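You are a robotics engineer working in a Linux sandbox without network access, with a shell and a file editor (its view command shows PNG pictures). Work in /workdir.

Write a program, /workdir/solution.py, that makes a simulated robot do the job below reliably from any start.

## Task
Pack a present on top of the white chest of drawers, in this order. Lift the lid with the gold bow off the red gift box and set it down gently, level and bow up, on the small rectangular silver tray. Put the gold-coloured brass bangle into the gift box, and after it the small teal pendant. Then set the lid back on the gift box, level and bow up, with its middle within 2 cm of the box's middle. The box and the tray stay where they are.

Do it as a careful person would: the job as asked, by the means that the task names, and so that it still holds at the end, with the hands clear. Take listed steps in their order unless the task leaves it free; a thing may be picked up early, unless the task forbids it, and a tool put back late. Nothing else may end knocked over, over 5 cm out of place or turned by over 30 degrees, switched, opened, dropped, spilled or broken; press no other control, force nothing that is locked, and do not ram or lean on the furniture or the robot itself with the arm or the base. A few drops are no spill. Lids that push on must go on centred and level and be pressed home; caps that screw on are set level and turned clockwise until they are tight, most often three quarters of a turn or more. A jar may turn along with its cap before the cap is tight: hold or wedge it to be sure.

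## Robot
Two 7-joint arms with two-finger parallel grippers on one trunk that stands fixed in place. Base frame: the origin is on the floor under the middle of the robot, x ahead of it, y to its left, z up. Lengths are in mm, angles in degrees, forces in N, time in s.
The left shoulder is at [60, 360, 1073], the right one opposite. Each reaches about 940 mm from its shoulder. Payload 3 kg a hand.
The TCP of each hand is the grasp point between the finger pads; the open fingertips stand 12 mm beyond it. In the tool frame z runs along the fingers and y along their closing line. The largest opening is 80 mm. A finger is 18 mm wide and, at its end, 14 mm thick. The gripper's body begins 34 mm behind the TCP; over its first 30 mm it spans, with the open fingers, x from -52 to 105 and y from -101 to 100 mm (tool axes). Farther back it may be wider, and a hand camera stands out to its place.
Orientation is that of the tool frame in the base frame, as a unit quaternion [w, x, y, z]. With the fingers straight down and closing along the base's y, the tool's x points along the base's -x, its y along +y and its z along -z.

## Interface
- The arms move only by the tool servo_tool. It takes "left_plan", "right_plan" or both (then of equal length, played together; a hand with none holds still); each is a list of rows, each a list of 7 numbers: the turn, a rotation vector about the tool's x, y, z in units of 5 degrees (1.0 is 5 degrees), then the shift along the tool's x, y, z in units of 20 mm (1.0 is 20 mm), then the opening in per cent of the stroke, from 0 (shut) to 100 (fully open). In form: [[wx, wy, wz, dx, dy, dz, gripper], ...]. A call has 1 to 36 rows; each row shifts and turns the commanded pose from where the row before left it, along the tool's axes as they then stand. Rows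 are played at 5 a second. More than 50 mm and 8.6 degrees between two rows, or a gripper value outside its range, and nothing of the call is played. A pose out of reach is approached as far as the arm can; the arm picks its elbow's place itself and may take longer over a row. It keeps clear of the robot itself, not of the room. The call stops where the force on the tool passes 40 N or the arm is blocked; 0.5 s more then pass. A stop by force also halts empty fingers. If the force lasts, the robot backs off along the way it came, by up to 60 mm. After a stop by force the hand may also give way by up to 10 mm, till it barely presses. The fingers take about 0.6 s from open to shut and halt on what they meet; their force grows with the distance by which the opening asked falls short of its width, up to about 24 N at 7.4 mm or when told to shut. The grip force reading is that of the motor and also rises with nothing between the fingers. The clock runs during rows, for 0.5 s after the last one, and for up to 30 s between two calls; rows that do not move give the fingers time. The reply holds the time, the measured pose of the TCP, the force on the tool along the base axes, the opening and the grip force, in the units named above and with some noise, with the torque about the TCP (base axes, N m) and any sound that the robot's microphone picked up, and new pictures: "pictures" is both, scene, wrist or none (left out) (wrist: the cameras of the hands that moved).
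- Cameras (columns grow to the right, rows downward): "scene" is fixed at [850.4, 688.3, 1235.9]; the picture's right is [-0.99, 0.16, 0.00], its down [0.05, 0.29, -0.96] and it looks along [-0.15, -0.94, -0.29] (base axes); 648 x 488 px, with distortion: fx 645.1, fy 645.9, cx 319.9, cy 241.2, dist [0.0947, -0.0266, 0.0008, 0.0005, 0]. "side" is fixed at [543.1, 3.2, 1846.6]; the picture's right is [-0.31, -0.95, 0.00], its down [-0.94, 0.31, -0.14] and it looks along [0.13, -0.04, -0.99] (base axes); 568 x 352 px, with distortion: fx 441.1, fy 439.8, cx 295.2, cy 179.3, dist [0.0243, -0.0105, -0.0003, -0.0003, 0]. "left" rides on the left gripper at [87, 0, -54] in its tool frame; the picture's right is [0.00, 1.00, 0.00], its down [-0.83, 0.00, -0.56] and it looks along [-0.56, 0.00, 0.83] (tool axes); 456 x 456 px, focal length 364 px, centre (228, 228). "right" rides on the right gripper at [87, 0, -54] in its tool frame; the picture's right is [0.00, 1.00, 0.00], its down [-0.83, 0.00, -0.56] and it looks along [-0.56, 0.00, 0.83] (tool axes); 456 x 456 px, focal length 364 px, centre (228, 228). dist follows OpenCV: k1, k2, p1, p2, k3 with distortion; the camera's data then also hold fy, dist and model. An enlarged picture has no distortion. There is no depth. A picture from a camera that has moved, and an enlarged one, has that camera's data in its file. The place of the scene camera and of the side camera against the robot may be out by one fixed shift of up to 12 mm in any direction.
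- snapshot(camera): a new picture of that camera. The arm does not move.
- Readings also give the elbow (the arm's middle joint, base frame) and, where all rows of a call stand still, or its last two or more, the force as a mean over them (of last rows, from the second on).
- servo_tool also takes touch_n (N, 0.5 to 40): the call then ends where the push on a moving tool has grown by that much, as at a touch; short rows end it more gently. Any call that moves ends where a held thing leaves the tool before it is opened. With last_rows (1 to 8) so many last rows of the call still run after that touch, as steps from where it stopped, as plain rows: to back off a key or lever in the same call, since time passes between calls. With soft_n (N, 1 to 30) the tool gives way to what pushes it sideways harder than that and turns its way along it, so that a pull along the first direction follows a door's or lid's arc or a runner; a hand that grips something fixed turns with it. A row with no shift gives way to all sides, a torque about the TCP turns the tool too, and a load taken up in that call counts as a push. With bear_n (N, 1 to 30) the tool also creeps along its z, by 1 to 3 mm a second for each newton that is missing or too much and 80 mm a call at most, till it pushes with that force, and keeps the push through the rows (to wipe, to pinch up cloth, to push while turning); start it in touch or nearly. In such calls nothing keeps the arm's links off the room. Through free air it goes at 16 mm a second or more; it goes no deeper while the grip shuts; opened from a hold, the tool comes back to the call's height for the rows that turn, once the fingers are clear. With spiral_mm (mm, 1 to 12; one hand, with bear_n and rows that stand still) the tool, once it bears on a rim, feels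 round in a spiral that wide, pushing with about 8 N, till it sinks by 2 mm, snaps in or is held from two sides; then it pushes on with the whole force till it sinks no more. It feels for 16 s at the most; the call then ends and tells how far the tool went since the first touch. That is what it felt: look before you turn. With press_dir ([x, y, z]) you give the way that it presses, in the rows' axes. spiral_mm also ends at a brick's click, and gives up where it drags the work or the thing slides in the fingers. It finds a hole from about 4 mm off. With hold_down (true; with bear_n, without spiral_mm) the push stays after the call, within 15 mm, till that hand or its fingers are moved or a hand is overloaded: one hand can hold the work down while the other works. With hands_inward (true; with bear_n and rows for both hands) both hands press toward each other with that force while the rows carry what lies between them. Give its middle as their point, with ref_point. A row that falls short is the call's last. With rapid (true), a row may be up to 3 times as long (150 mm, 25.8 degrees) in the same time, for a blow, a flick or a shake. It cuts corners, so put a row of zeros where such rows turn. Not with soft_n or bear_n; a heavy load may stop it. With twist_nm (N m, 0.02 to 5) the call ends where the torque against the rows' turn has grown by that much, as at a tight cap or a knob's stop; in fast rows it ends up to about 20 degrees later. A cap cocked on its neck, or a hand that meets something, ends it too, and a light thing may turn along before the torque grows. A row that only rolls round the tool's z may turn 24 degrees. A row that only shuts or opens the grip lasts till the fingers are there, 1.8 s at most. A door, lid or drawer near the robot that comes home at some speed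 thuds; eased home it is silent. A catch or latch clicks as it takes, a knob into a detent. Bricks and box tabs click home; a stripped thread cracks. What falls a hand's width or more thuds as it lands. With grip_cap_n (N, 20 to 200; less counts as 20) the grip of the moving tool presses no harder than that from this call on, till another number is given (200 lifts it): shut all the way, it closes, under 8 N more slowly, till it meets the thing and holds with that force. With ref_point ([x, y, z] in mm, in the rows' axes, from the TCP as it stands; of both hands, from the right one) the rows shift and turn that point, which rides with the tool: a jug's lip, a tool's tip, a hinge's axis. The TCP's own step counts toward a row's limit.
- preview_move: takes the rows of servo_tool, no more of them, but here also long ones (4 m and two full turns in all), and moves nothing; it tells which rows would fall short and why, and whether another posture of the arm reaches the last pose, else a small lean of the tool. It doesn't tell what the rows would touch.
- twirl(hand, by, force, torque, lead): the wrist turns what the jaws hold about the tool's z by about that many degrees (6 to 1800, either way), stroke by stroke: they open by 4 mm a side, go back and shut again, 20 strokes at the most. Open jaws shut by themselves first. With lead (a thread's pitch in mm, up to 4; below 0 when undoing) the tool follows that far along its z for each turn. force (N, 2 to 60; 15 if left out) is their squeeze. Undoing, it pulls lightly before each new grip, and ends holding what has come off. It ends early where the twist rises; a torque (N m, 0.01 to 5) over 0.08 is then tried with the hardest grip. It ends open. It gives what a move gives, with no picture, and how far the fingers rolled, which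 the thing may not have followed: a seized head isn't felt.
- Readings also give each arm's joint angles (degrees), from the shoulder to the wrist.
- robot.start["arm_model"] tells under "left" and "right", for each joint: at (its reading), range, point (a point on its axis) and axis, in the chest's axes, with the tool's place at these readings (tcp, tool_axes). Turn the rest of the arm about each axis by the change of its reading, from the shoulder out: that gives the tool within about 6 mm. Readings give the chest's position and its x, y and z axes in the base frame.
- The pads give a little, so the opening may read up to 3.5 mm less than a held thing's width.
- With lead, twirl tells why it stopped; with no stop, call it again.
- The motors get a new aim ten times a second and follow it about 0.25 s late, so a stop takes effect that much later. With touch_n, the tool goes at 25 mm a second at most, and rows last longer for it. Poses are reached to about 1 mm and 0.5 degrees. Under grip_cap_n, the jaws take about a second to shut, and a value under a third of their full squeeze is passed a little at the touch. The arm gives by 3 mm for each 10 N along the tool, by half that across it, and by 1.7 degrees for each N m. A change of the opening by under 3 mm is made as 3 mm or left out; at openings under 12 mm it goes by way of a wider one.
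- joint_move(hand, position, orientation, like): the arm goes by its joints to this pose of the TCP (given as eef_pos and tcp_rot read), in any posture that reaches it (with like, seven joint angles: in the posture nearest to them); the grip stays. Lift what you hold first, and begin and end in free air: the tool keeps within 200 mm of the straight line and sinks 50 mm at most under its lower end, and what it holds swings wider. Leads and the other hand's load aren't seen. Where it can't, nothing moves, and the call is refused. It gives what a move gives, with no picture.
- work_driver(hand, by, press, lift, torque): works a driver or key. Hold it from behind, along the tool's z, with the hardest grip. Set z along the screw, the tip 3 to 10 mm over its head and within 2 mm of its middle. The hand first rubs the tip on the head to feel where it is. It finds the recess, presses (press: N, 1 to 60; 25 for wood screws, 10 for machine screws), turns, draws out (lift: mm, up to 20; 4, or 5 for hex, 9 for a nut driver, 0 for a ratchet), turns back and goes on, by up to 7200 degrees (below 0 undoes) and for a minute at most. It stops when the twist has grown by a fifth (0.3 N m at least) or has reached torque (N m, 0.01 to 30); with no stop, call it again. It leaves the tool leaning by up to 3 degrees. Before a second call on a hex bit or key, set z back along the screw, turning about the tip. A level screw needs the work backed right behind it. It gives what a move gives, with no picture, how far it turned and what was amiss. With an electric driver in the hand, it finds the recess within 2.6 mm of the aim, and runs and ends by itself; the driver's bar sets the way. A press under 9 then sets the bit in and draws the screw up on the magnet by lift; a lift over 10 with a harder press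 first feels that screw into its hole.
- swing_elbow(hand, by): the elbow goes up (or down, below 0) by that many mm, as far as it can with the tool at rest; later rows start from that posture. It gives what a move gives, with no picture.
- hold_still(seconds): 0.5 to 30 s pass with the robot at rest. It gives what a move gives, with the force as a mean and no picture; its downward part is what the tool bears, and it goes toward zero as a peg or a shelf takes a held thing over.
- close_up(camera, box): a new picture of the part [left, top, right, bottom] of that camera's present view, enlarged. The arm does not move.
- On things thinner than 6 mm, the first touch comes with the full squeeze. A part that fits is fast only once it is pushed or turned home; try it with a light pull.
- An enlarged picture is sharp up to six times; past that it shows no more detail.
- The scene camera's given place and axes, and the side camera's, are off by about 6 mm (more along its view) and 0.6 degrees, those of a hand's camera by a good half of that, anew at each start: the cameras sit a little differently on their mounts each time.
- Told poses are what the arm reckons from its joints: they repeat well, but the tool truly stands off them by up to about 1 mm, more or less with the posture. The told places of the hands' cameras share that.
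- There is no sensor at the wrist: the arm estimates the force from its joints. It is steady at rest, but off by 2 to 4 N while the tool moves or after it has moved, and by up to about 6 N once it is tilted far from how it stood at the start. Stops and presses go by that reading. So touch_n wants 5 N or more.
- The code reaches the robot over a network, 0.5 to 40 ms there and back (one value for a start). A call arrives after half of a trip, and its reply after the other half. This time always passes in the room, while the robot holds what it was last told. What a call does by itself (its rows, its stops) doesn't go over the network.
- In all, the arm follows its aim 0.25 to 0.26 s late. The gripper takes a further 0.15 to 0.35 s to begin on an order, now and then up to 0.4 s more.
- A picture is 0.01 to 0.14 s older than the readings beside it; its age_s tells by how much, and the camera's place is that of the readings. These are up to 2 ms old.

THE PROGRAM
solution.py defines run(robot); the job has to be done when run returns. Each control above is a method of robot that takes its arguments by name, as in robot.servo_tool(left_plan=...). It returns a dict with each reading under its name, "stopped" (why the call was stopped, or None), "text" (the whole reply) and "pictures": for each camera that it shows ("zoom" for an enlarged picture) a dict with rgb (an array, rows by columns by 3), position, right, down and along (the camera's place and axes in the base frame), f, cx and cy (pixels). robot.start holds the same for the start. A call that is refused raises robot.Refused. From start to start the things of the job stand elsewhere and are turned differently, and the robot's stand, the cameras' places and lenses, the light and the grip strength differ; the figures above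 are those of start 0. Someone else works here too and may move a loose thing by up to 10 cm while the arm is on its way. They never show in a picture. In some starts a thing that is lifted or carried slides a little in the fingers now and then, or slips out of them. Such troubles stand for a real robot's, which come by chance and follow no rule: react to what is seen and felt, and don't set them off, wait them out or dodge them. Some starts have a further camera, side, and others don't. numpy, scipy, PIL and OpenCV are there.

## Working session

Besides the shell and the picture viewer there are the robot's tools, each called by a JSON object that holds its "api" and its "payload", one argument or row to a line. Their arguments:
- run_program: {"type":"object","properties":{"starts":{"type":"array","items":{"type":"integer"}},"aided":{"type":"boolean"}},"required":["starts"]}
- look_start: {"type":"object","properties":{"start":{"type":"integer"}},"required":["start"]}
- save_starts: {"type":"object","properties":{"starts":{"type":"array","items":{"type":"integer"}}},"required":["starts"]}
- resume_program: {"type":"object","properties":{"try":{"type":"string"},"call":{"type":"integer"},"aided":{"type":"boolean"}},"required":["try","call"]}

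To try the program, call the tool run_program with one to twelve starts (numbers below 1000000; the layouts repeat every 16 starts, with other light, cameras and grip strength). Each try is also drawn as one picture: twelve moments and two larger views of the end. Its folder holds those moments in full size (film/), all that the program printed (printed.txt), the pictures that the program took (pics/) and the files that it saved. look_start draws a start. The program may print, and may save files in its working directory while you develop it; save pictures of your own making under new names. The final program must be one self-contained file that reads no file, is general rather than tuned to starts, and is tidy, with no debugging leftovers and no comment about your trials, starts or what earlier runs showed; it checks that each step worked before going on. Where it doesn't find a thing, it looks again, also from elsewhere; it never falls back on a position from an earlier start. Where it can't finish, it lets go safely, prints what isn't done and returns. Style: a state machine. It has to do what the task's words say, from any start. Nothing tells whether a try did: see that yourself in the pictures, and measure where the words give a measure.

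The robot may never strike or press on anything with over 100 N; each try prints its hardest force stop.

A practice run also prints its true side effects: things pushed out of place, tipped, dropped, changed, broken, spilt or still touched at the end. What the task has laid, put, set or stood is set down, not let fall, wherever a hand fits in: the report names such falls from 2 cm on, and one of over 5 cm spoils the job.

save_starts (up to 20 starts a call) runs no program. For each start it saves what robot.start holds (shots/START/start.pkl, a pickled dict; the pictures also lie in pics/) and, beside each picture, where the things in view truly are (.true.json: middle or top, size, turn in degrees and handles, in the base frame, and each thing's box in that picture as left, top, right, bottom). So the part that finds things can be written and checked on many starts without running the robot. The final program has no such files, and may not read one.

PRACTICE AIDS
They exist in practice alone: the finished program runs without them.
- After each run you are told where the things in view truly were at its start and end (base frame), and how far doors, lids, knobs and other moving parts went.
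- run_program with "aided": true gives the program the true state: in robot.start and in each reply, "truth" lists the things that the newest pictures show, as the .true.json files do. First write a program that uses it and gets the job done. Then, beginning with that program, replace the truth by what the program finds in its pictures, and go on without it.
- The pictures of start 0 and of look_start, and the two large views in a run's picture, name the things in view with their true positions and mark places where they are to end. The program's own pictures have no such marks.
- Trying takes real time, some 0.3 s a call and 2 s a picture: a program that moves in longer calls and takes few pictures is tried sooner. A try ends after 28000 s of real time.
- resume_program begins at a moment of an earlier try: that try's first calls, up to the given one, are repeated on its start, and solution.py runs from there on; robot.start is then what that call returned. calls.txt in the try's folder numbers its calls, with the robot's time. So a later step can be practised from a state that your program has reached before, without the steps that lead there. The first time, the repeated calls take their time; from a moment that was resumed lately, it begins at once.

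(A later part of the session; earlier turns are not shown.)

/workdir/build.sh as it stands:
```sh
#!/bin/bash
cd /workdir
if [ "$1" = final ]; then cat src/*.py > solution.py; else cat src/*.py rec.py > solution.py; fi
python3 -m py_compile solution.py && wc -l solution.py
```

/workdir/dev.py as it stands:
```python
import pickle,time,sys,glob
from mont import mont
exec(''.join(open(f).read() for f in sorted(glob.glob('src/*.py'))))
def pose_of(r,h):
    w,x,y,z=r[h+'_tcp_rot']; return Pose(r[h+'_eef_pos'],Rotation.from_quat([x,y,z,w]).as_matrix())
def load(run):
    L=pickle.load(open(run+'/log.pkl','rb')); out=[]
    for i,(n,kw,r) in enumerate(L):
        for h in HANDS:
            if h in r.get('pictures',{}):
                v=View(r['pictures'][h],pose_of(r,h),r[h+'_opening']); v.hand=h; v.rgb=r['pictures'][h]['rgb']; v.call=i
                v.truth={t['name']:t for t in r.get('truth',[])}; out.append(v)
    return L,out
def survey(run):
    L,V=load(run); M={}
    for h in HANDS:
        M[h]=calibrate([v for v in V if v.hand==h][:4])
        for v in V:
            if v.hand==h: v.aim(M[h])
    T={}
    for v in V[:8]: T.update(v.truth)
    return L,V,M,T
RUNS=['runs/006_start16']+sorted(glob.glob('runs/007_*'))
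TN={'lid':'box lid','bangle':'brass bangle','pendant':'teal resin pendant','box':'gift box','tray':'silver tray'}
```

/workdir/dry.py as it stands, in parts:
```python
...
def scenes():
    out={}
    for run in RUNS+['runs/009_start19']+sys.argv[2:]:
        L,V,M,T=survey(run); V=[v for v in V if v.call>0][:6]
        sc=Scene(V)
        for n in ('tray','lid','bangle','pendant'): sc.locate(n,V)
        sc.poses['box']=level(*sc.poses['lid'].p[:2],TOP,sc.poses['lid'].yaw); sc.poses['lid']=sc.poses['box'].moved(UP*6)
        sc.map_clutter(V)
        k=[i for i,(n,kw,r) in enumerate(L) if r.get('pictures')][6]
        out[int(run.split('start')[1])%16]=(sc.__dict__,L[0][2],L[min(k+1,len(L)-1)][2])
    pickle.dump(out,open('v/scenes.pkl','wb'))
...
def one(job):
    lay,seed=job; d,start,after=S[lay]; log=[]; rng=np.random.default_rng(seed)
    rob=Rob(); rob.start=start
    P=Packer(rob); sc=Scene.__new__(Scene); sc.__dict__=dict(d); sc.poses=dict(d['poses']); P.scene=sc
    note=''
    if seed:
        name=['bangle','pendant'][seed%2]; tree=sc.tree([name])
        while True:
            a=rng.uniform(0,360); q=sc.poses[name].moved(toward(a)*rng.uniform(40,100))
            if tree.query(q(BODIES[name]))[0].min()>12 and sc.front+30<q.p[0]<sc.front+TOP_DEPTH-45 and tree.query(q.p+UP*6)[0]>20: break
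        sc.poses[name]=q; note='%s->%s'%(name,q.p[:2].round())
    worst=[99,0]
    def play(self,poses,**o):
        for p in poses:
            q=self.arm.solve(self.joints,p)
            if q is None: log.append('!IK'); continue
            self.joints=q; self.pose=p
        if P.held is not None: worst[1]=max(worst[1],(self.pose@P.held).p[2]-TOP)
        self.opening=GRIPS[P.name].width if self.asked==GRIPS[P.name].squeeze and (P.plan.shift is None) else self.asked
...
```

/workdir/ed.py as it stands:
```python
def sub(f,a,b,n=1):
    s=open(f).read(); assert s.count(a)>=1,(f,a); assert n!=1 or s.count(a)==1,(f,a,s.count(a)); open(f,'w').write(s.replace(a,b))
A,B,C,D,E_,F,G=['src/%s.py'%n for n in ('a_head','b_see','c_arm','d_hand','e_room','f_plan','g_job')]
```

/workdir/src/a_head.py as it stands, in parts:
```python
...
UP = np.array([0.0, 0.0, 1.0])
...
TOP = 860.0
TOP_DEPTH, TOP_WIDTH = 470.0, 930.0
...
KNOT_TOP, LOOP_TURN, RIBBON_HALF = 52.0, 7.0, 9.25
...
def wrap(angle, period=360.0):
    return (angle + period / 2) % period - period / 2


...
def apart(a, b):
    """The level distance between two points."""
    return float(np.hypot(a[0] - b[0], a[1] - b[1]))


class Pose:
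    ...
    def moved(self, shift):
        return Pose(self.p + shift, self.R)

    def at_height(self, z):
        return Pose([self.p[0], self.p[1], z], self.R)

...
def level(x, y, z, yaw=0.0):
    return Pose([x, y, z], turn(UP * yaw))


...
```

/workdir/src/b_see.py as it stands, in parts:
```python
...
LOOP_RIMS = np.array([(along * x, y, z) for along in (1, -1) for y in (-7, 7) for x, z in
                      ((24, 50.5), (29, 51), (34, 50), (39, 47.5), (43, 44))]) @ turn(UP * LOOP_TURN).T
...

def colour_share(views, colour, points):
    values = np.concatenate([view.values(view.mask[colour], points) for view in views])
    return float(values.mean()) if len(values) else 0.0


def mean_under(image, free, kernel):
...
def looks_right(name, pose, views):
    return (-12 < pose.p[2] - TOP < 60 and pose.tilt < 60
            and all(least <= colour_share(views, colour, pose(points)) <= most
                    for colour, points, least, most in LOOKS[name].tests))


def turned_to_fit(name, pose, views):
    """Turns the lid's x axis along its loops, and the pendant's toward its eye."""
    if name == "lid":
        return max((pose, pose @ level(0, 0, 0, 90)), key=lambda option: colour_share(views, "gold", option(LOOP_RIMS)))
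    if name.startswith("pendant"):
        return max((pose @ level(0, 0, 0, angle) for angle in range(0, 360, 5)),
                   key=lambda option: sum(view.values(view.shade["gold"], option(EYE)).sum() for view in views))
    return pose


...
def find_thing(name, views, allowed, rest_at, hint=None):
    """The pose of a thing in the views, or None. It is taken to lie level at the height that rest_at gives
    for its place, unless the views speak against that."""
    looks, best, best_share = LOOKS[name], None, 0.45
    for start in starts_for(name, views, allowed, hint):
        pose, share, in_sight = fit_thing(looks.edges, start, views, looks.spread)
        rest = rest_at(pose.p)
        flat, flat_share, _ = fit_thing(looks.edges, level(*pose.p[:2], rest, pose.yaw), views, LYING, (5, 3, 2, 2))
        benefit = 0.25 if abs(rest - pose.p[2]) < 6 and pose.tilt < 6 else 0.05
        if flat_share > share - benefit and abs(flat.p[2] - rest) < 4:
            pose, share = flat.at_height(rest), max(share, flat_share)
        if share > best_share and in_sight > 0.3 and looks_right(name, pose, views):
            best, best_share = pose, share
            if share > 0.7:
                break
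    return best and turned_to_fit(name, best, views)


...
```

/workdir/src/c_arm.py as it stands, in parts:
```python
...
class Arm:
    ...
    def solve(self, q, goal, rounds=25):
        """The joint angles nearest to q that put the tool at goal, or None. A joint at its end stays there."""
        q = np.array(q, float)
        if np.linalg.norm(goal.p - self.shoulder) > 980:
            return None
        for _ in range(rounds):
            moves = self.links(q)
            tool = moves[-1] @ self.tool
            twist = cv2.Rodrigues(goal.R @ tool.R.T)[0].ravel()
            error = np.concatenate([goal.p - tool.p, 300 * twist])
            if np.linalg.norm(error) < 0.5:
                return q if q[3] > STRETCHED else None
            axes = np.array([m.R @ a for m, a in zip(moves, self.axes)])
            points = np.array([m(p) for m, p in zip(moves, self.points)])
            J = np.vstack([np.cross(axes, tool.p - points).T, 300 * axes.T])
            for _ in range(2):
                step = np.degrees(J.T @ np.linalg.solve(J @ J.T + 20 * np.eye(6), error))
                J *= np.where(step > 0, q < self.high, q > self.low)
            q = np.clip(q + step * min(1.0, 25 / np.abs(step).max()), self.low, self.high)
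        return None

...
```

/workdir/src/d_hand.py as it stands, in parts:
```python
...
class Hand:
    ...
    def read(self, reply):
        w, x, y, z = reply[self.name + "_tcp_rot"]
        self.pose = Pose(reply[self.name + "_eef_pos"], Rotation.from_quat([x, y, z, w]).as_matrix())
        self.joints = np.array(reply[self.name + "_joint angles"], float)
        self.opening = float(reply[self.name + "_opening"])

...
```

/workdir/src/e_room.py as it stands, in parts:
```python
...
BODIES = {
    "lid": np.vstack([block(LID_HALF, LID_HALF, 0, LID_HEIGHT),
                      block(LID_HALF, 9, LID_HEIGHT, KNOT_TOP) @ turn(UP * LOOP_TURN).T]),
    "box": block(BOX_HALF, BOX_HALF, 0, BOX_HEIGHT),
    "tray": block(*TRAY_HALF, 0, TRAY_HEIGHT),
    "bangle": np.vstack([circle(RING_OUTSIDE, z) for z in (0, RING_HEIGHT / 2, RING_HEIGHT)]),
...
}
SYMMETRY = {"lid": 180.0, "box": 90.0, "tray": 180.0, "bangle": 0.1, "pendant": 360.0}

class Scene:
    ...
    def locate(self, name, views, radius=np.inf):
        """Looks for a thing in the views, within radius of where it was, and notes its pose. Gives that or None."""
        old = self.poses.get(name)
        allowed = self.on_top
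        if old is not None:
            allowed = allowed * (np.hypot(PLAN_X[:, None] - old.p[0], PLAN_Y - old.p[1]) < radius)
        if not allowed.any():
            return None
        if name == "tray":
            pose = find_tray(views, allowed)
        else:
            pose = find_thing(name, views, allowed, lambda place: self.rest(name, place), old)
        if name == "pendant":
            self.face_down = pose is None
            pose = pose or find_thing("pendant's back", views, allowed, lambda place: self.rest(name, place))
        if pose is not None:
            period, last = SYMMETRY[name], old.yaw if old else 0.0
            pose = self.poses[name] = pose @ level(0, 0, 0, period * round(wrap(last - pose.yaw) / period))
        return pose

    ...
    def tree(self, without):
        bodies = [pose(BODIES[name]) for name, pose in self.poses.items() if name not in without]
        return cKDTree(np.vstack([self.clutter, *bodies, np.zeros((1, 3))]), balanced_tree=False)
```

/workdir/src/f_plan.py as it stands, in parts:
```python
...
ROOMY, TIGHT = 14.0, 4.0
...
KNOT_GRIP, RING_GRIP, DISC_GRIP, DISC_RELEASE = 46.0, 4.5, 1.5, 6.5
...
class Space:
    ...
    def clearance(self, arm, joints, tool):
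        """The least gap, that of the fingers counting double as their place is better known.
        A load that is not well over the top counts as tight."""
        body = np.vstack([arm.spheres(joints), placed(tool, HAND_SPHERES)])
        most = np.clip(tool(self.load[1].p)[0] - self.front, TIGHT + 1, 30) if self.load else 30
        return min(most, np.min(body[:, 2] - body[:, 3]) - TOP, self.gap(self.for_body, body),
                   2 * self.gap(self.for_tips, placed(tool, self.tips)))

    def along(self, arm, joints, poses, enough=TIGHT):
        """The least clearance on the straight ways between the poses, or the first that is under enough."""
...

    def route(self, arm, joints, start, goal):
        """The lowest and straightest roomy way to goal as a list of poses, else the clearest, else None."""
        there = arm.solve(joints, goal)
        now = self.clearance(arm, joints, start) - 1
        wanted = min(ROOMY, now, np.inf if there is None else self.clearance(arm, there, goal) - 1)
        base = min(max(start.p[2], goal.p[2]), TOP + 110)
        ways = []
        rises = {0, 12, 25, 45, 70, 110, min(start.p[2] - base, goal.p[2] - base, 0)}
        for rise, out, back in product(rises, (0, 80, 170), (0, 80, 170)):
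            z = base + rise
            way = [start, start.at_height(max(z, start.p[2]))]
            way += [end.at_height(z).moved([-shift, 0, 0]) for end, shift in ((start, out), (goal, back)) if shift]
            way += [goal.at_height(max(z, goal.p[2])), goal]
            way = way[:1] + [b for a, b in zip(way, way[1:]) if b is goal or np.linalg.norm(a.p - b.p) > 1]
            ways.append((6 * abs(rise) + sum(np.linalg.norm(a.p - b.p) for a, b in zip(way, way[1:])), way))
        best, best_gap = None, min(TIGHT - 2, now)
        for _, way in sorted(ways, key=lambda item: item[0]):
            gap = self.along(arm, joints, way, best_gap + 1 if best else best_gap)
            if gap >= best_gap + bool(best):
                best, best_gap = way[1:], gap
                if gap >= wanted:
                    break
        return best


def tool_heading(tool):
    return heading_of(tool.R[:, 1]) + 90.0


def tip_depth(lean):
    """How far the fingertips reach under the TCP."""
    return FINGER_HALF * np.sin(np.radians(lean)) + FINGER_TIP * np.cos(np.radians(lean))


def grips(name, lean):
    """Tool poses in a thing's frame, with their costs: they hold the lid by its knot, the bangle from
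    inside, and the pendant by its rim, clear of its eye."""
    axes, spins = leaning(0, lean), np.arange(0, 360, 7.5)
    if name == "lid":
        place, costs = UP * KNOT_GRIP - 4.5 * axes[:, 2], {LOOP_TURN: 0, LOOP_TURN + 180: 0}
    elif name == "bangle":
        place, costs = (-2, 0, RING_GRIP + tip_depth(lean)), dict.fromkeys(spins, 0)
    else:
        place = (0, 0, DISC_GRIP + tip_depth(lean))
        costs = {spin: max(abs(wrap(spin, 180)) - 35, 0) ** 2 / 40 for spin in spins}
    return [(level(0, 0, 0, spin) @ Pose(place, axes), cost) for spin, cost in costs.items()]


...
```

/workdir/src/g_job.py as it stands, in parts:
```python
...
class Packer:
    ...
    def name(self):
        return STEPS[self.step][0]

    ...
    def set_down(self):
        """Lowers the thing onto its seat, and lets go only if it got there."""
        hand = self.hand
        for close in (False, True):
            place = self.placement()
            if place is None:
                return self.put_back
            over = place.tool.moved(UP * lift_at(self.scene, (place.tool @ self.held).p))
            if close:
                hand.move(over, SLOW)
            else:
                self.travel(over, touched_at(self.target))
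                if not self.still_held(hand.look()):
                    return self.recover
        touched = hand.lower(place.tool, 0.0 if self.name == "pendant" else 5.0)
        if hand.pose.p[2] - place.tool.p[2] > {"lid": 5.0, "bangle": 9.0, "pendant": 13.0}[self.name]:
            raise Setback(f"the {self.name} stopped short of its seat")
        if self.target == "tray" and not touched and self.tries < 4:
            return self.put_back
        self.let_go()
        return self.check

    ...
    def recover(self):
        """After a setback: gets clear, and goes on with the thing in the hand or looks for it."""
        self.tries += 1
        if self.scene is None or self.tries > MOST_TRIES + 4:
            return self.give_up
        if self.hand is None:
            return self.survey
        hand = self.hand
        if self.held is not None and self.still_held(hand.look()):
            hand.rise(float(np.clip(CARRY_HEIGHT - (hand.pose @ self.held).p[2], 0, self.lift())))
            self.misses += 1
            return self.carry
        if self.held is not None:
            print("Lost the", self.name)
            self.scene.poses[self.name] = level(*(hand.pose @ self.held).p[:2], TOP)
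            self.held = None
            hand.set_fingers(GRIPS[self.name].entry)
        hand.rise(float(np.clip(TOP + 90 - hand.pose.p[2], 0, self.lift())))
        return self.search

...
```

View /workdir/v/a.png

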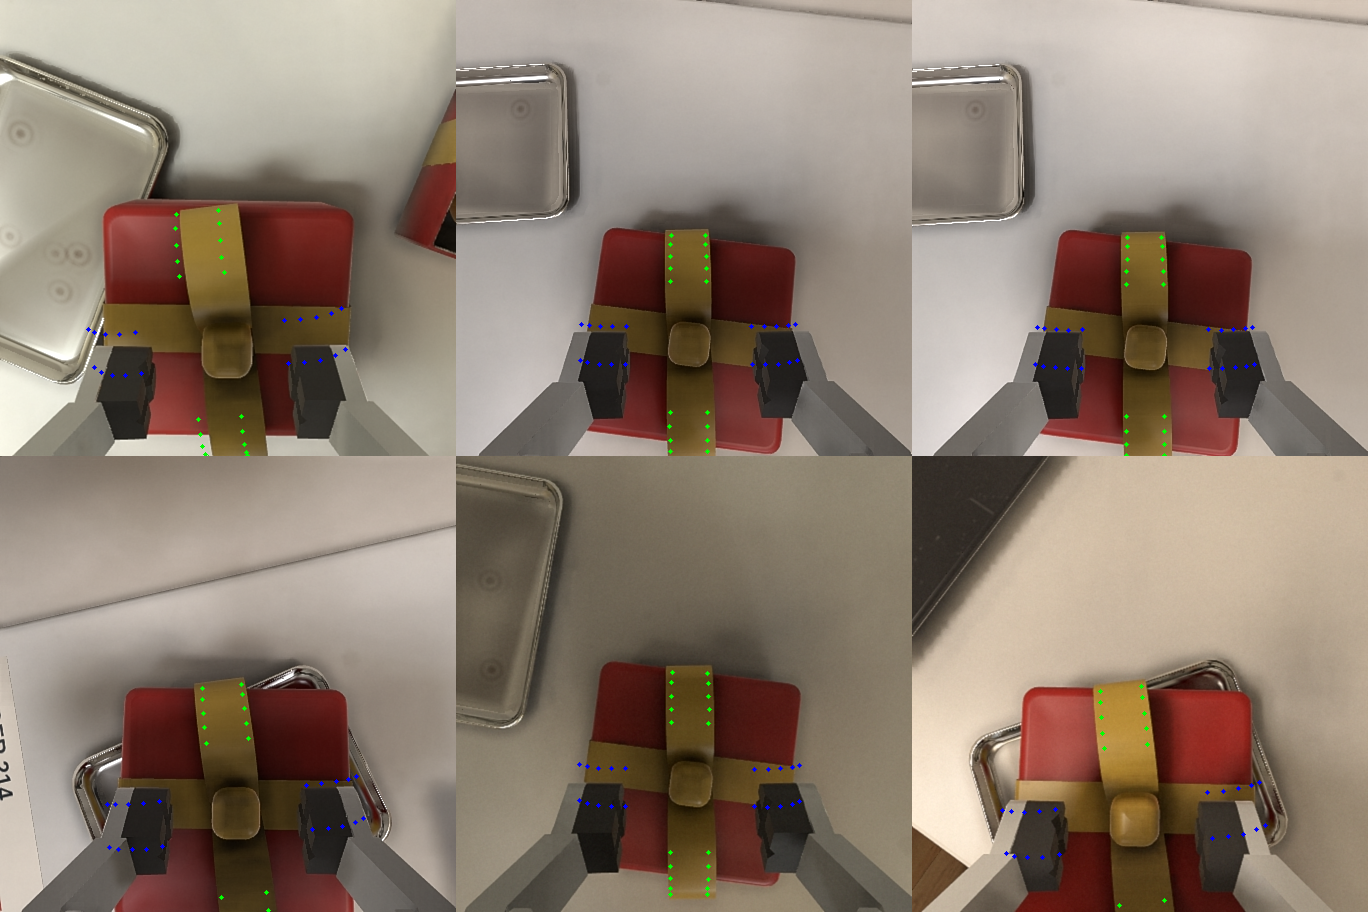

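```bash
cd /workdir && python3 - <<'EOF'
from ed import *
sub(B,'''def colour_share(views, colour, points):
    values = np.concatenate([view.values(view.mask[colour], points) for view in views])
    return float(values.mean()) if len(values) else 0.0
''','''def colour_share(views, colour, points):
    """How much of a colour there is at the points in sight, and how many they are."""
    values = np.concatenate([view.values(view.mask[colour], points) for view in views])
    return float(values.sum()) / max(len(values), 1), len(values)
''')
sub(B,"least <= colour_share(views, colour, pose(points)) <= most","least <= colour_share(views, colour, pose(points))[0] <= most")
sub(B,'''        return max((pose, pose @ level(0, 0, 0, 90)), key=lambda option: colour_share(views, "gold", option(LOOP_RIMS)))
    if name.startswith("pendant"):''','''        across = pose @ level(0, 0, 0, 90)
        (gold, count), (gold_across, count_across) = (colour_share(views, "gold", option(LOOP_RIMS))
                                                      for option in (pose, across))
        return across if gold_across > gold and count_across > 0.75 * count else pose
    if name == "pendant":''')
sub(B,"    return best and turned_to_fit(name, best, views)\n","    return best\n")
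sub(E_,'SYMMETRY = {"lid": 180.0,','SYMMETRY = {"lid": 90.0,')
sub(E_,'''            pose = self.poses[name] = pose @ level(0, 0, 0, period * round(wrap(last - pose.yaw) / period))
''','''            pose = pose @ level(0, 0, 0, period * round(wrap(last - pose.yaw) / period))
            pose = self.poses[name] = turned_to_fit(name, pose, views)
''')
sub(C,"step * min(1.0, 25 / np.abs(step).max())","step * 25 / max(np.abs(step).max(), 25)")
sub(F,"{LOOP_TURN: 0, LOOP_TURN + 180: 0}","{LOOP_TURN / 2: 0, LOOP_TURN / 2 + 180: 0}")
sub(F,"""        place, costs = (-2, 0, RING_GRIP + tip_depth(lean)), dict.fromkeys(spins, 0)
""","""        # The more they lean, the sooner the fingers meet the box's rim.
        place, costs = (-2, 0, RING_GRIP + tip_depth(lean)), dict.fromkeys(spins, max(lean - 35, 0))
""")
s=open(F).read(); a=s.index("    def route(self"); b=s.index("def tool_heading")
s=s[:a]+'''    def headroom(self, arm, joints, tool, wanted):
        """The height to which the tool can rise and keep the wanted clearance."""
        z = tool.p[2]
        while z < TOP + 220 and self.along(arm, joints, [tool.at_height(z), tool.at_height(z + 8)], wanted) >= wanted:
            z += 8
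        return z

    def route(self, arm, joints, start, goal):
        """The lowest and straightest roomy way to goal as a list of poses, else the clearest, else None.
        At each end it goes straight up as far as there is room, and out from under the cabinet if need be."""
        there = arm.solve(joints, goal)
        if there is None:
            return None
        now = self.clearance(arm, joints, start) - 1
        wanted = min(ROOMY, now, self.clearance(arm, there, goal) - 1)
        tops = self.headroom(arm, joints, start, wanted), self.headroom(arm, there, goal, wanted)
        base = min(max(start.p[2], goal.p[2]), TOP + 110)
        ways = []
        for rise, *shifts in product((0, 12, 25, 45, 70, 110), (0, 80, 170), (0, 80, 170)):
            legs = []
            for end, top, shift in zip((start, goal), tops, shifts):
                up = end.at_height(np.clip(base + rise, end.p[2], top))
                out = up.moved([-shift, 0, 0])
                legs.append([end, up, out, out.at_height(max(base + rise, end.p[2])) if shift else out])
            way = legs[0] + legs[1][::-1]
            way = way[:1] + [a for a, b in zip(way[1:], way[2:]) if np.linalg.norm(a.p - b.p) > 1] + [goal]
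            way = way[:1] + [b for b in way[1:] if b is goal or np.linalg.norm(b.p - start.p) > 1]
            ways.append((6 * rise + sum(np.linalg.norm(a.p - b.p) for a, b in zip(way, way[1:])), way))
        best, best_gap = None, min(TIGHT - 2, now)
        for _, way in sorted(ways, key=lambda item: item[0]):
            gap = self.along(arm, joints, way, best_gap + 1 if best else best_gap)
            if gap >= best_gap + bool(best):
                best, best_gap = way[1:], gap
                if gap >= wanted:
                    break
        return best


'''+s[b:]
open(F,'w').write(s)
sub(F,"""            way = legs[0] + legs[1][::-1]
            way = way[:1] + [a for a, b in zip(way[1:], way[2:]) if np.linalg.norm(a.p - b.p) > 1] + [goal]
            way = way[:1] + [b for b in way[1:] if b is goal or np.linalg.norm(b.p - start.p) > 1]
""","""            way = distinct(legs[0]) + distinct(legs[1])[::-1]
""")
sub(F,"def tool_heading(tool):",'''def distinct(poses):
    """The poses without those that lie where the one before does."""
    return poses[:1] + [b for a, b in zip(poses, poses[1:]) if np.linalg.norm(a.p - b.p) > 1]


def tool_heading(tool):''')
sub(G,'"bangle": 9.0, "pendant": 13.0','"bangle": 15.0, "pendant": 11.0')
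sub(G,"""            self.scene.poses[self.name] = level(*(hand.pose @ self.held).p[:2], TOP)
""","""            last = hand.pose @ self.held
            self.scene.poses[self.name] = level(*last.p[:2], TOP, last.yaw)
""")
s=open('dry.py').read()
s=s.replace("name=['bangle','pendant'][seed%2]; tree=sc.tree([name])","name=['bangle','pendant','box','tray'][seed%4]; tree=sc.tree([name]+['lid']*(name=='box'))")
s=s.replace("sc.front+30<q.p[0]<sc.front+TOP_DEPTH-45 and","sc.front+5<q(BODIES[name])[:,0].min() and q(BODIES[name])[:,0].max()<sc.front+TOP_DEPTH-10 and")
s=s.replace("        sc.poses[name]=q; note='%s->%s'%(name,q.p[:2].round())","        sc.poses[name]=q; note='%s->%s d%.0f f%.0f'%(name,q.p[:2].round(),min(apart(q.p,h.arm.shoulder) for h in P.hands),q.p[0]-sc.front)\n        if name=='box': sc.poses['lid']=q.moved(UP*6)")
s=s.replace("RUNS+['runs/009_start19']+sys.argv[2:]","RUNS+['runs/009_start19']+sorted(glob.glob('runs/013_*'))")
open('dry.py','w').write(s)
EOF
./build.sh; OMP_NUM_THREADS=1 python3 dry.py make; OMP_NUM_THREADS=1 python3 dry.py '[0]'
```

```text
1617 solution.py
 0 0 ok   t9 h48 l:L35/4(16) b:R20/15(26) p:R30/-2(27) l:L39/-20(21)
 1 0 ok   t14 h48 l:R39/3(20) bDRAG:R42/-35(11) b:R35/30(8) p:R35/32(17) l:R39/22(26)
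 2 0 ok   t7 h48 l:R30/3(28) b:R25/-30(16) p:R30/-59(27) l:R30/34(33)
 3 0 ok   t9 h48 l:R20/3(30) b:R20/8(26) p:R15/15(33) l:R15/36(34)
 4 0 ok   t9 h88 l:L15/4(30) b:R15/-8(23) p:R30/-44(8) l:L15/-30(31)
 5 0 ok   t9 h48 l:L30/4(26) b:L25/-0(28) p:L20/-40(29) l:L25/-24(35)
 6 0 ok   t14 h48 l:L42/3(17) bDRAG:R42/-10(16) b:R30/-8(27) p:R20/-11(35) l:L42/-10(19)
 7 0 ok   t7 h48 l:R25/4(30) b:R20/15(30) p:R15/-59(-2) l:R25/20(35)
 8 0 ok   t10 h60 l:R35/3(22) b:R30/15(20) p:R35/-1(18) l:R35/6(26)
 9 0 ok   t10 h72 l:R15/4(30) b:R45/15(-4) p:R25/14(24) l:R15/42(35)
10 0 ok   t9 h48 l:R30/3(28) b:R25/8(30) p:R25/32(31) l:R35/24(28)
11 0 ok   t8 h48 l:L25/4(28) b:R25/0(25) p:R15/28(37) l:L25/-14(31)
12 0 ok   t8 h48 l:R25/3(29) b:R20/22(30) p:R45/-9(-1) l:R30/40(34)
13 0 ok   t9 h48 l:R20/3(30) b:R20/15(29) p:R15/22(36) l:R20/34(36)
14 0 ok   t9 h48 l:L30/4(26) b:L20/15(9) p:L25/-33(28) l:L25/-20(34)
15 0 ok   t15 h48 l:R20/3(31) bDRAG:R35/0(23) b:R20/15(30) p:R20/-48(35) l:R20/34(36)
16 of 16
```

```bash
cd /workdir; ls; wc -l src/*.py; cat build.sh; cat src/a_head.py
```

```text
__pycache__
bias.py
build.sh
dev.py
dry.py
dump.py
ed.py
ev.py
grid.py
lib0.py
lidtab.py
mont.py
pic.py
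pics
probe1.py
probe2.py
probe3.py
probe4.py
probe5.py
rec.py
replay.py
runs
shots
solution.py
src
st.sh
start0
t1.py
t10.py
t11.py
t12.py
t13.py
t14.py
t2.py
t3.py
t4.py
t5.py
t6.py
t7.py
t8.py
t9.py
tr.sh
v
  126 src/a_head.py
  430 src/b_see.py
  108 src/c_arm.py
   71 src/d_hand.py
  158 src/e_room.py
  237 src/f_plan.py
  397 src/g_job.py
 1527 total
#!/bin/bash
cd /workdir
if [ "$1" = final ]; then cat src/*.py > solution.py; else cat src/*.py rec.py > solution.py; fi
python3 -m py_compile solution.py && wc -l solution.py
"""Pack a present: lid onto the tray, bangle and pendant into the gift box, lid back on.

Lengths are in mm and angles in degrees, in the base frame unless noted. The hands work with
their cameras on the far side, leaning forward: that reaches under the wall cabinet and lets
the cameras look straight down.
"""
from collections import namedtuple
from copy import copy
from itertools import product

import cv2
import numpy as np
from scipy import ndimage
from scipy.spatial import cKDTree
from scipy.spatial.transform import Rotation

HANDS = ("left", "right")
SIDE = {"left": 1.0, "right": -1.0}
UP = np.array([0.0, 0.0, 1.0])

# The furniture.
TOP = 860.0
TOP_DEPTH, TOP_WIDTH = 470.0, 930.0
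CABINET_BEHIND_FRONT = 306.0
CABINET_UNDERSIDE = TOP + 245.0

# The things. Each has its origin in the middle of its underside.
LID_HALF, LID_HEIGHT, LID_ROUND, LID_BEVEL = 44.5, 29.0, 6.0, 2.5
KNOT_TOP, LOOP_TURN, RIBBON_HALF = 52.0, 7.0, 9.25
LID_SEAT = 6.0
BOX_HALF, BOX_INSIDE, BOX_HEIGHT, BOX_FLOOR = 40.2, 38.7, 32.0, 4.0
TRAY_HALF, TRAY_HEIGHT = (65.0, 45.0), 9.0
RING_OUTSIDE, RING_INSIDE, RING_HEIGHT = 33.6, 31.8, 16.0
DISC_RADIUS, DISC_HEIGHT, FACE_RADIUS, EYE_REACH = 13.0, 5.5, 11.5, 21.0

# The gripper, in its own frame.
STROKE = 80.0
FINGER_HALF, FINGER_TIP, FINGER_THICK = 10.1, 12.0, 14.0
PAD_THICK, PAD_BACK = 9.0, -3.1
PAD_PROFILE = ((10.1, PAD_BACK), (-10.1, PAD_BACK), (10.1, 9.8), (7.9, FINGER_TIP))


# ---------------------------------------------------------------- poses

def turn(vector):
    """The rotation matrix of a rotation vector."""
    return cv2.Rodrigues(np.radians(np.asarray(vector, float)))[0]


def turn_of(matrix):
    """The rotation vector of a rotation matrix."""
    return Rotation.from_matrix(matrix).as_rotvec(degrees=True)


def wrap(angle, period=360.0):
    return (angle + period / 2) % period - period / 2


def toward(heading):
    return np.array([np.cos(np.radians(heading)), np.sin(np.radians(heading)), 0.0])


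def heading_of(vector):
    return float(np.degrees(np.arctan2(vector[1], vector[0])))


def apart(a, b):
    """The level distance between two points."""
    return float(np.hypot(a[0] - b[0], a[1] - b[1]))


class Pose:
    """A place p and axes R (as columns)."""

    def __init__(self, p, R=np.eye(3)):
        self.p, self.R = np.asarray(p, float), R

    def __matmul__(self, other):
        return Pose(self(other.p), self.R @ other.R)

    def __call__(self, points):
        return np.asarray(points) @ self.R.T + self.p

    def inverse(self):
        return Pose(-self.R.T @ self.p, self.R.T)

    def moved(self, shift):
        return Pose(self.p + shift, self.R)

    def at_height(self, z):
        return Pose([self.p[0], self.p[1], z], self.R)

    def steps_to(self, goal, shift, angle):
        """Evenly spaced poses on the straight way to goal, the last being goal."""
        way, twist = goal.p - self.p, turn_of(self.R.T @ goal.R)
        n = int(np.ceil(max(np.linalg.norm(way) / shift, np.linalg.norm(twist) / angle, 1)))
        return [Pose(self.p + way * k / n, self.R @ turn(twist * k / n)) for k in range(1, n + 1)]

    @property
    def yaw(self):
        return heading_of(self.R[:, 1]) - 90.0

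    @property
    def tilt(self):
        return float(np.degrees(np.arccos(np.clip(self.R[2, 2], -1, 1))))

    def __repr__(self):
        return "[%.1f, %.1f, %.1f] yaw %.1f tilt %.1f" % (*self.p, wrap(self.yaw), self.tilt)


def level(x, y, z, yaw=0.0):
    return Pose([x, y, z], turn(UP * yaw))


def leaning(heading, lean):
    """Tool axes with the fingers leaning toward heading and the camera on the far side."""
    return turn(UP * heading) @ turn([0, -lean, 0]) @ np.diag([1.0, -1.0, -1.0])


def corners(xs, ys, zs):
    return np.array(list(product(xs, ys, zs)), float)


def circle(radius, z, n=48):
    a = np.linspace(0, 2 * np.pi, n, endpoint=False)
    return np.stack([radius * np.cos(a), radius * np.sin(a), np.full(n, z)], 1)
```

```bash
cd /workdir; cat src/f_plan.py
```

```text
# ---------------------------------------------------------------- planning

LEANS = (15, 20, 25, 30, 35, 39, 42, 45)
ROOMY, TIGHT = 14.0, 4.0

# The fingers' opening on the way in, as asked for the grip and as it then reads; the best lean.
Grip = namedtuple("Grip", "entry squeeze width lean")
GRIPS = {"lid": Grip(38.0, 0.0, 17.0, 33), "bangle": Grip(12.0, 44.0, 33.0, 28), "pendant": Grip(37.0, 0.0, 24.6, 18)}
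KNOT_GRIP, RING_GRIP, DISC_GRIP, DISC_RELEASE = 46.0, 4.5, 1.5, 6.5
HOOK_DEPTH, HOOK_LIFT = 9.0, 15.0

CARRY_HEIGHT, HOVER = TOP + BOX_HEIGHT + 16.0, 20.0

Station = namedtuple("Station", "score tool joints")


def lift_at(scene, place):
    """How far the hand goes straight up and down over a thing at this place."""
    at_box = "box" in scene.poses and apart(place, scene.poses["box"].p) < 70
    return max(HOVER, CARRY_HEIGHT - place[2] if at_box else 0)


class Space:
    """How clear of everything a hand stays. Its fingers and their load may touch the things in touched."""

    def __init__(self, scene, opening, touched=(), load=None):
        carried = () if load is None else (load[0],)
        self.front = scene.front
        self.for_body, self.for_tips = scene.tree(carried), scene.tree((*carried, *touched))
        self.tips, self.load = finger_spheres(opening), load
        if load is not None:
            underside = BODIES[load[0]][BODIES[load[0]][:, 2] < 1]
            self.tips = np.vstack([self.tips, np.insert(load[1](underside), 3, 1.0, axis=1)])

    def gap(self, tree, spheres):
        x, _, z, radius = spheres.T
        things = tree.query(spheres[:, :3], distance_upper_bound=radius.max() + 30)[0]
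        wall = self.front + TOP_DEPTH - x
        cabinet = np.hypot(np.maximum(self.front + CABINET_BEHIND_FRONT - x, 0), np.maximum(CABINET_UNDERSIDE - z, 0))
        return np.min(np.minimum.reduce([things, wall, cabinet]) - radius)

    def clearance(self, arm, joints, tool):
        """The least gap, that of the fingers counting double as their place is better known.
        A load that is not well over the top counts as tight."""
        body = np.vstack([arm.spheres(joints), placed(tool, HAND_SPHERES)])
        most = np.clip(tool(self.load[1].p)[0] - self.front, TIGHT + 1, 30) if self.load else 30
        return min(most, np.min(body[:, 2] - body[:, 3]) - TOP, self.gap(self.for_body, body),
                   2 * self.gap(self.for_tips, placed(tool, self.tips)))

    def along(self, arm, joints, poses, enough=TIGHT):
        """The least clearance on the straight ways between the poses, or the first that is under enough."""
        least = np.inf
        for a, b in zip(poses, poses[1:]):
            for tool in a.steps_to(b, 18, 6):
                joints = arm.solve(joints, tool)
                least = -np.inf if joints is None else min(least, self.clearance(arm, joints, tool))
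                if least < enough:
                    return least
        return least

    def rate(self, arm, joints, tool, cost, lift):
        """A station, scored by its clearance, also when lifted, and by how easily the arm stands there; or None."""
        askew, gap = abs(wrap(tool_heading(tool) - heading_of(tool.p - arm.shoulder))), np.inf
        for pose in (tool.moved(UP * lift), tool) if lift else (tool,):
            joints = arm.solve(joints, pose) if askew < 100 else None
            if joints is None or arm.slack(joints) < 0:
                return None
            gap = min(gap, self.clearance(arm, joints, pose))
            if gap < TIGHT:
                return None
        ease = 0.4 * min(arm.slack(joints), 25) - 0.1 * askew - max(askew - 75, 0)
        return Station(gap - 2 * max(ROOMY - gap, 0) + ease - cost, tool, joints)

    def best(self, arm, joints, options, lift=0.0):
        """The best station among options, which are (tool pose, cost); or None."""
        stations = filter(None, (self.rate(arm, joints, tool, cost, lift) for tool, cost in options))
        return max(stations, key=lambda station: station.score, default=None)

    def headroom(self, arm, joints, tool, wanted):
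        """The height to which the tool can rise and keep the wanted clearance."""
        z = tool.p[2]
        while z < TOP + 220 and self.along(arm, joints, [tool.at_height(z), tool.at_height(z + 8)], wanted) >= wanted:
            z += 8
        return z

    def route(self, arm, joints, start, goal):
        """The lowest and straightest roomy way to goal as a list of poses, else the clearest, else None.
        At each end it goes straight up as far as there is room, and out from under the cabinet if need be."""
        there = arm.solve(joints, goal)
        if there is None:
            return None
        now = self.clearance(arm, joints, start) - 1
        wanted = min(ROOMY, now, self.clearance(arm, there, goal) - 1)
        tops = self.headroom(arm, joints, start, wanted), self.headroom(arm, there, goal, wanted)
        base = min(max(start.p[2], goal.p[2]), TOP + 110)
        ways = []
        for rise, *shifts in product((0, 12, 25, 45, 70, 110), (0, 80, 170), (0, 80, 170)):
            legs = []
            for end, top, shift in zip((start, goal), tops, shifts):
                up = end.at_height(np.clip(base + rise, end.p[2], top))
                out = up.moved([-shift, 0, 0])
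                legs.append([end, up, out, out.at_height(max(base + rise, end.p[2])) if shift else out])
            way = distinct(legs[0]) + distinct(legs[1])[::-1]
            ways.append((6 * rise + sum(np.linalg.norm(a.p - b.p) for a, b in zip(way, way[1:])), way))
        best, best_gap = None, min(TIGHT - 2, now)
        for _, way in sorted(ways, key=lambda item: item[0]):
            gap = self.along(arm, joints, way, best_gap + 1 if best else best_gap)
            if gap >= best_gap + bool(best):
                best, best_gap = way[1:], gap
                if gap >= wanted:
                    break
        return best


def distinct(poses):
    """The poses without those that lie where the one before does."""
    return poses[:1] + [b for a, b in zip(poses, poses[1:]) if np.linalg.norm(a.p - b.p) > 1]


def tool_heading(tool):
    return heading_of(tool.R[:, 1]) + 90.0


def tip_depth(lean):
    """How far the fingertips reach under the TCP."""
    return FINGER_HALF * np.sin(np.radians(lean)) + FINGER_TIP * np.cos(np.radians(lean))


def grips(name, lean):
    """Tool poses in a thing's frame, with their costs: they hold the lid by its knot, the bangle from
    inside, and the pendant by its rim, clear of its eye."""
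    axes, spins = leaning(0, lean), np.arange(0, 360, 7.5)
    if name == "lid":
        place, costs = UP * KNOT_GRIP - 4.5 * axes[:, 2], {LOOP_TURN / 2: 0, LOOP_TURN / 2 + 180: 0}
    elif name == "bangle":
        # The more they lean, the sooner the fingers meet the box's rim.
        place, costs = (-2, 0, RING_GRIP + tip_depth(lean)), dict.fromkeys(spins, max(lean - 35, 0))
    else:
        place = (0, 0, DISC_GRIP + tip_depth(lean))
        costs = {spin: max(abs(wrap(spin, 180)) - 35, 0) ** 2 / 40 for spin in spins}
    return [(level(0, 0, 0, spin) @ Pose(place, axes), cost) for spin, cost in costs.items()]


def seats(scene, name, target):
    """The poses in which a thing may be let go at its target, with their costs."""
    if target == "tray":
        # Turned against the tray, the lid bridges the tray's rims and lies level.
        base, height = "tray", TRAY_HEIGHT
        costs = {yaw: abs(yaw % 90 - 45) / 10 for yaw in range(0, 360, 5) if 20 <= yaw % 90 <= 70}
    elif name == "lid":
        base, height, costs = "box", LID_SEAT, dict.fromkeys(range(0, 360, 90), 0)
    elif name == "bangle":
        base, height, costs = "box", BOX_FLOOR, dict.fromkeys(np.arange(0, 360, 7.5), 0)
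    else:
        base, height, costs = "bangle", BOX_FLOOR + DISC_RELEASE, dict.fromkeys(range(0, 360, 10), 0)
    pose = scene.poses[base]
    return [(level(*pose.p[:2], TOP + height, pose.yaw + yaw), cost) for yaw, cost in costs.items()]


def vantages(tool, back, rise):
    """Tool poses behind and over tool from which to look at its place, with their costs."""
    return [(tool.moved(UP * (rise + higher) - (back + farther) * toward(tool_heading(tool))),
             0.3 * abs(higher) + 0.4 * abs(farther))
            for higher in (-30, -15, 0, 12, 25, 40, 60) for farther in (-30, -15, 0, 15, 30)]


def touched_at(target):
    return (target, "bangle", "pendant") if target == "box" else (target,)


def beneath(scene, name):
    """The thing and what it lies on or in."""
    return [other for other, pose in scene.poses.items()
            if other == name or other in ("box", "tray") and apart(pose.p, scene.poses[name].p) < 30]


def best_place(scene, arm, joints, name, held, target):
    """The best station at which to let go of a thing that has the pose held in the tool's frame."""
    space = Space(scene, GRIPS[name].width, touched_at(target), (name, held))
    options = seats(scene, name, target)
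    return space.best(arm, joints, [(seat @ held.inverse(), cost) for seat, cost in options],
                      lift_at(scene, options[0][0].p))


# A hand, its pose in the thing's frame and its opening on the way in; for a drag, the shift.
Plan = namedtuple("Plan", "score hand grip opening shift")


def best_transfer(scene, hands, name, target, busy=None):
    """The hand and grip that best take a thing from where it lies to its target, or None."""
    space, pose = Space(scene, GRIPS[name].entry, beneath(scene, name)), scene.poses[name]
    options = []
    for hand, lean in product(hands, LEANS):
        pick = space.best(hand.arm, hand.joints, [(pose @ grip, cost) for grip, cost in grips(name, lean)],
                          lift_at(scene, pose.p))
        if pick:
            options.append((pick, hand, 4 * (hand is busy) - 0.3 * abs(lean - GRIPS[name].lean)))
    best = None
    for pick, hand, bonus in sorted(options, key=lambda option: -option[0].score - option[2]):
        if best and best.score >= pick.score + bonus:
            break
        grip = pose.inverse() @ pick.tool
        place = best_place(scene, hand.arm, pick.joints, name, grip.inverse(), target)
        if place and not (best and best.score >= place.score + bonus):
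            best = Plan(min(pick.score, place.score) + bonus, hand, grip, GRIPS[name].entry, None)
    return best


def best_drag(scene, hands):
    """How to draw a bangle that is out of reach nearer with one or both fingertips hooked into it."""
    ring, options = scene.poses["bangle"], []
    for opening, aside, reach in ((0.0, 0, 24), (STROKE, 47, 26.5), (STROKE, -47, 26.5)):
        space = Space(scene, opening, ["bangle"])
        for hand, lean in product(hands, LEANS[3:]):
            c, s, _ = toward(lean)
            heel = FINGER_TIP * s - FINGER_HALF * c - HOOK_DEPTH * s / c
            hook = Pose((-reach - heel, aside, RING_HEIGHT - HOOK_DEPTH + tip_depth(lean)), leaning(0, lean))
            hooks = [(level(*ring.p, heading) @ hook, 0) for heading in range(-70, 60, 5)]
            station = space.best(hand.arm, hand.joints, hooks, HOOK_LIFT)
            if station:
                options.append((station, hand, opening))
    best = None
    for station, hand, opening in sorted(options, key=lambda option: -option[0].score)[:6]:
        space = Space(scene, opening, load=("bangle", station.tool.inverse() @ ring))
        for swerve, length in product((0, -25, 25), (65, 100)):
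            shift = -length * toward(tool_heading(station.tool) + swerve)
            gap = space.along(hand.arm, station.joints, [station.tool, station.tool.moved(shift)])
            after = gap >= TIGHT and best_transfer(scene.with_pose("bangle", ring.moved(shift)), [hand], "bangle", "box")
            if after:
                plan = Plan(0.7 * min(station.score, 2 * gap) + 0.3 * after.score,
                            hand, ring.inverse() @ station.tool, opening, shift)
                best = best if best and best.score >= plan.score else plan
        if best:
            break
    return best
```

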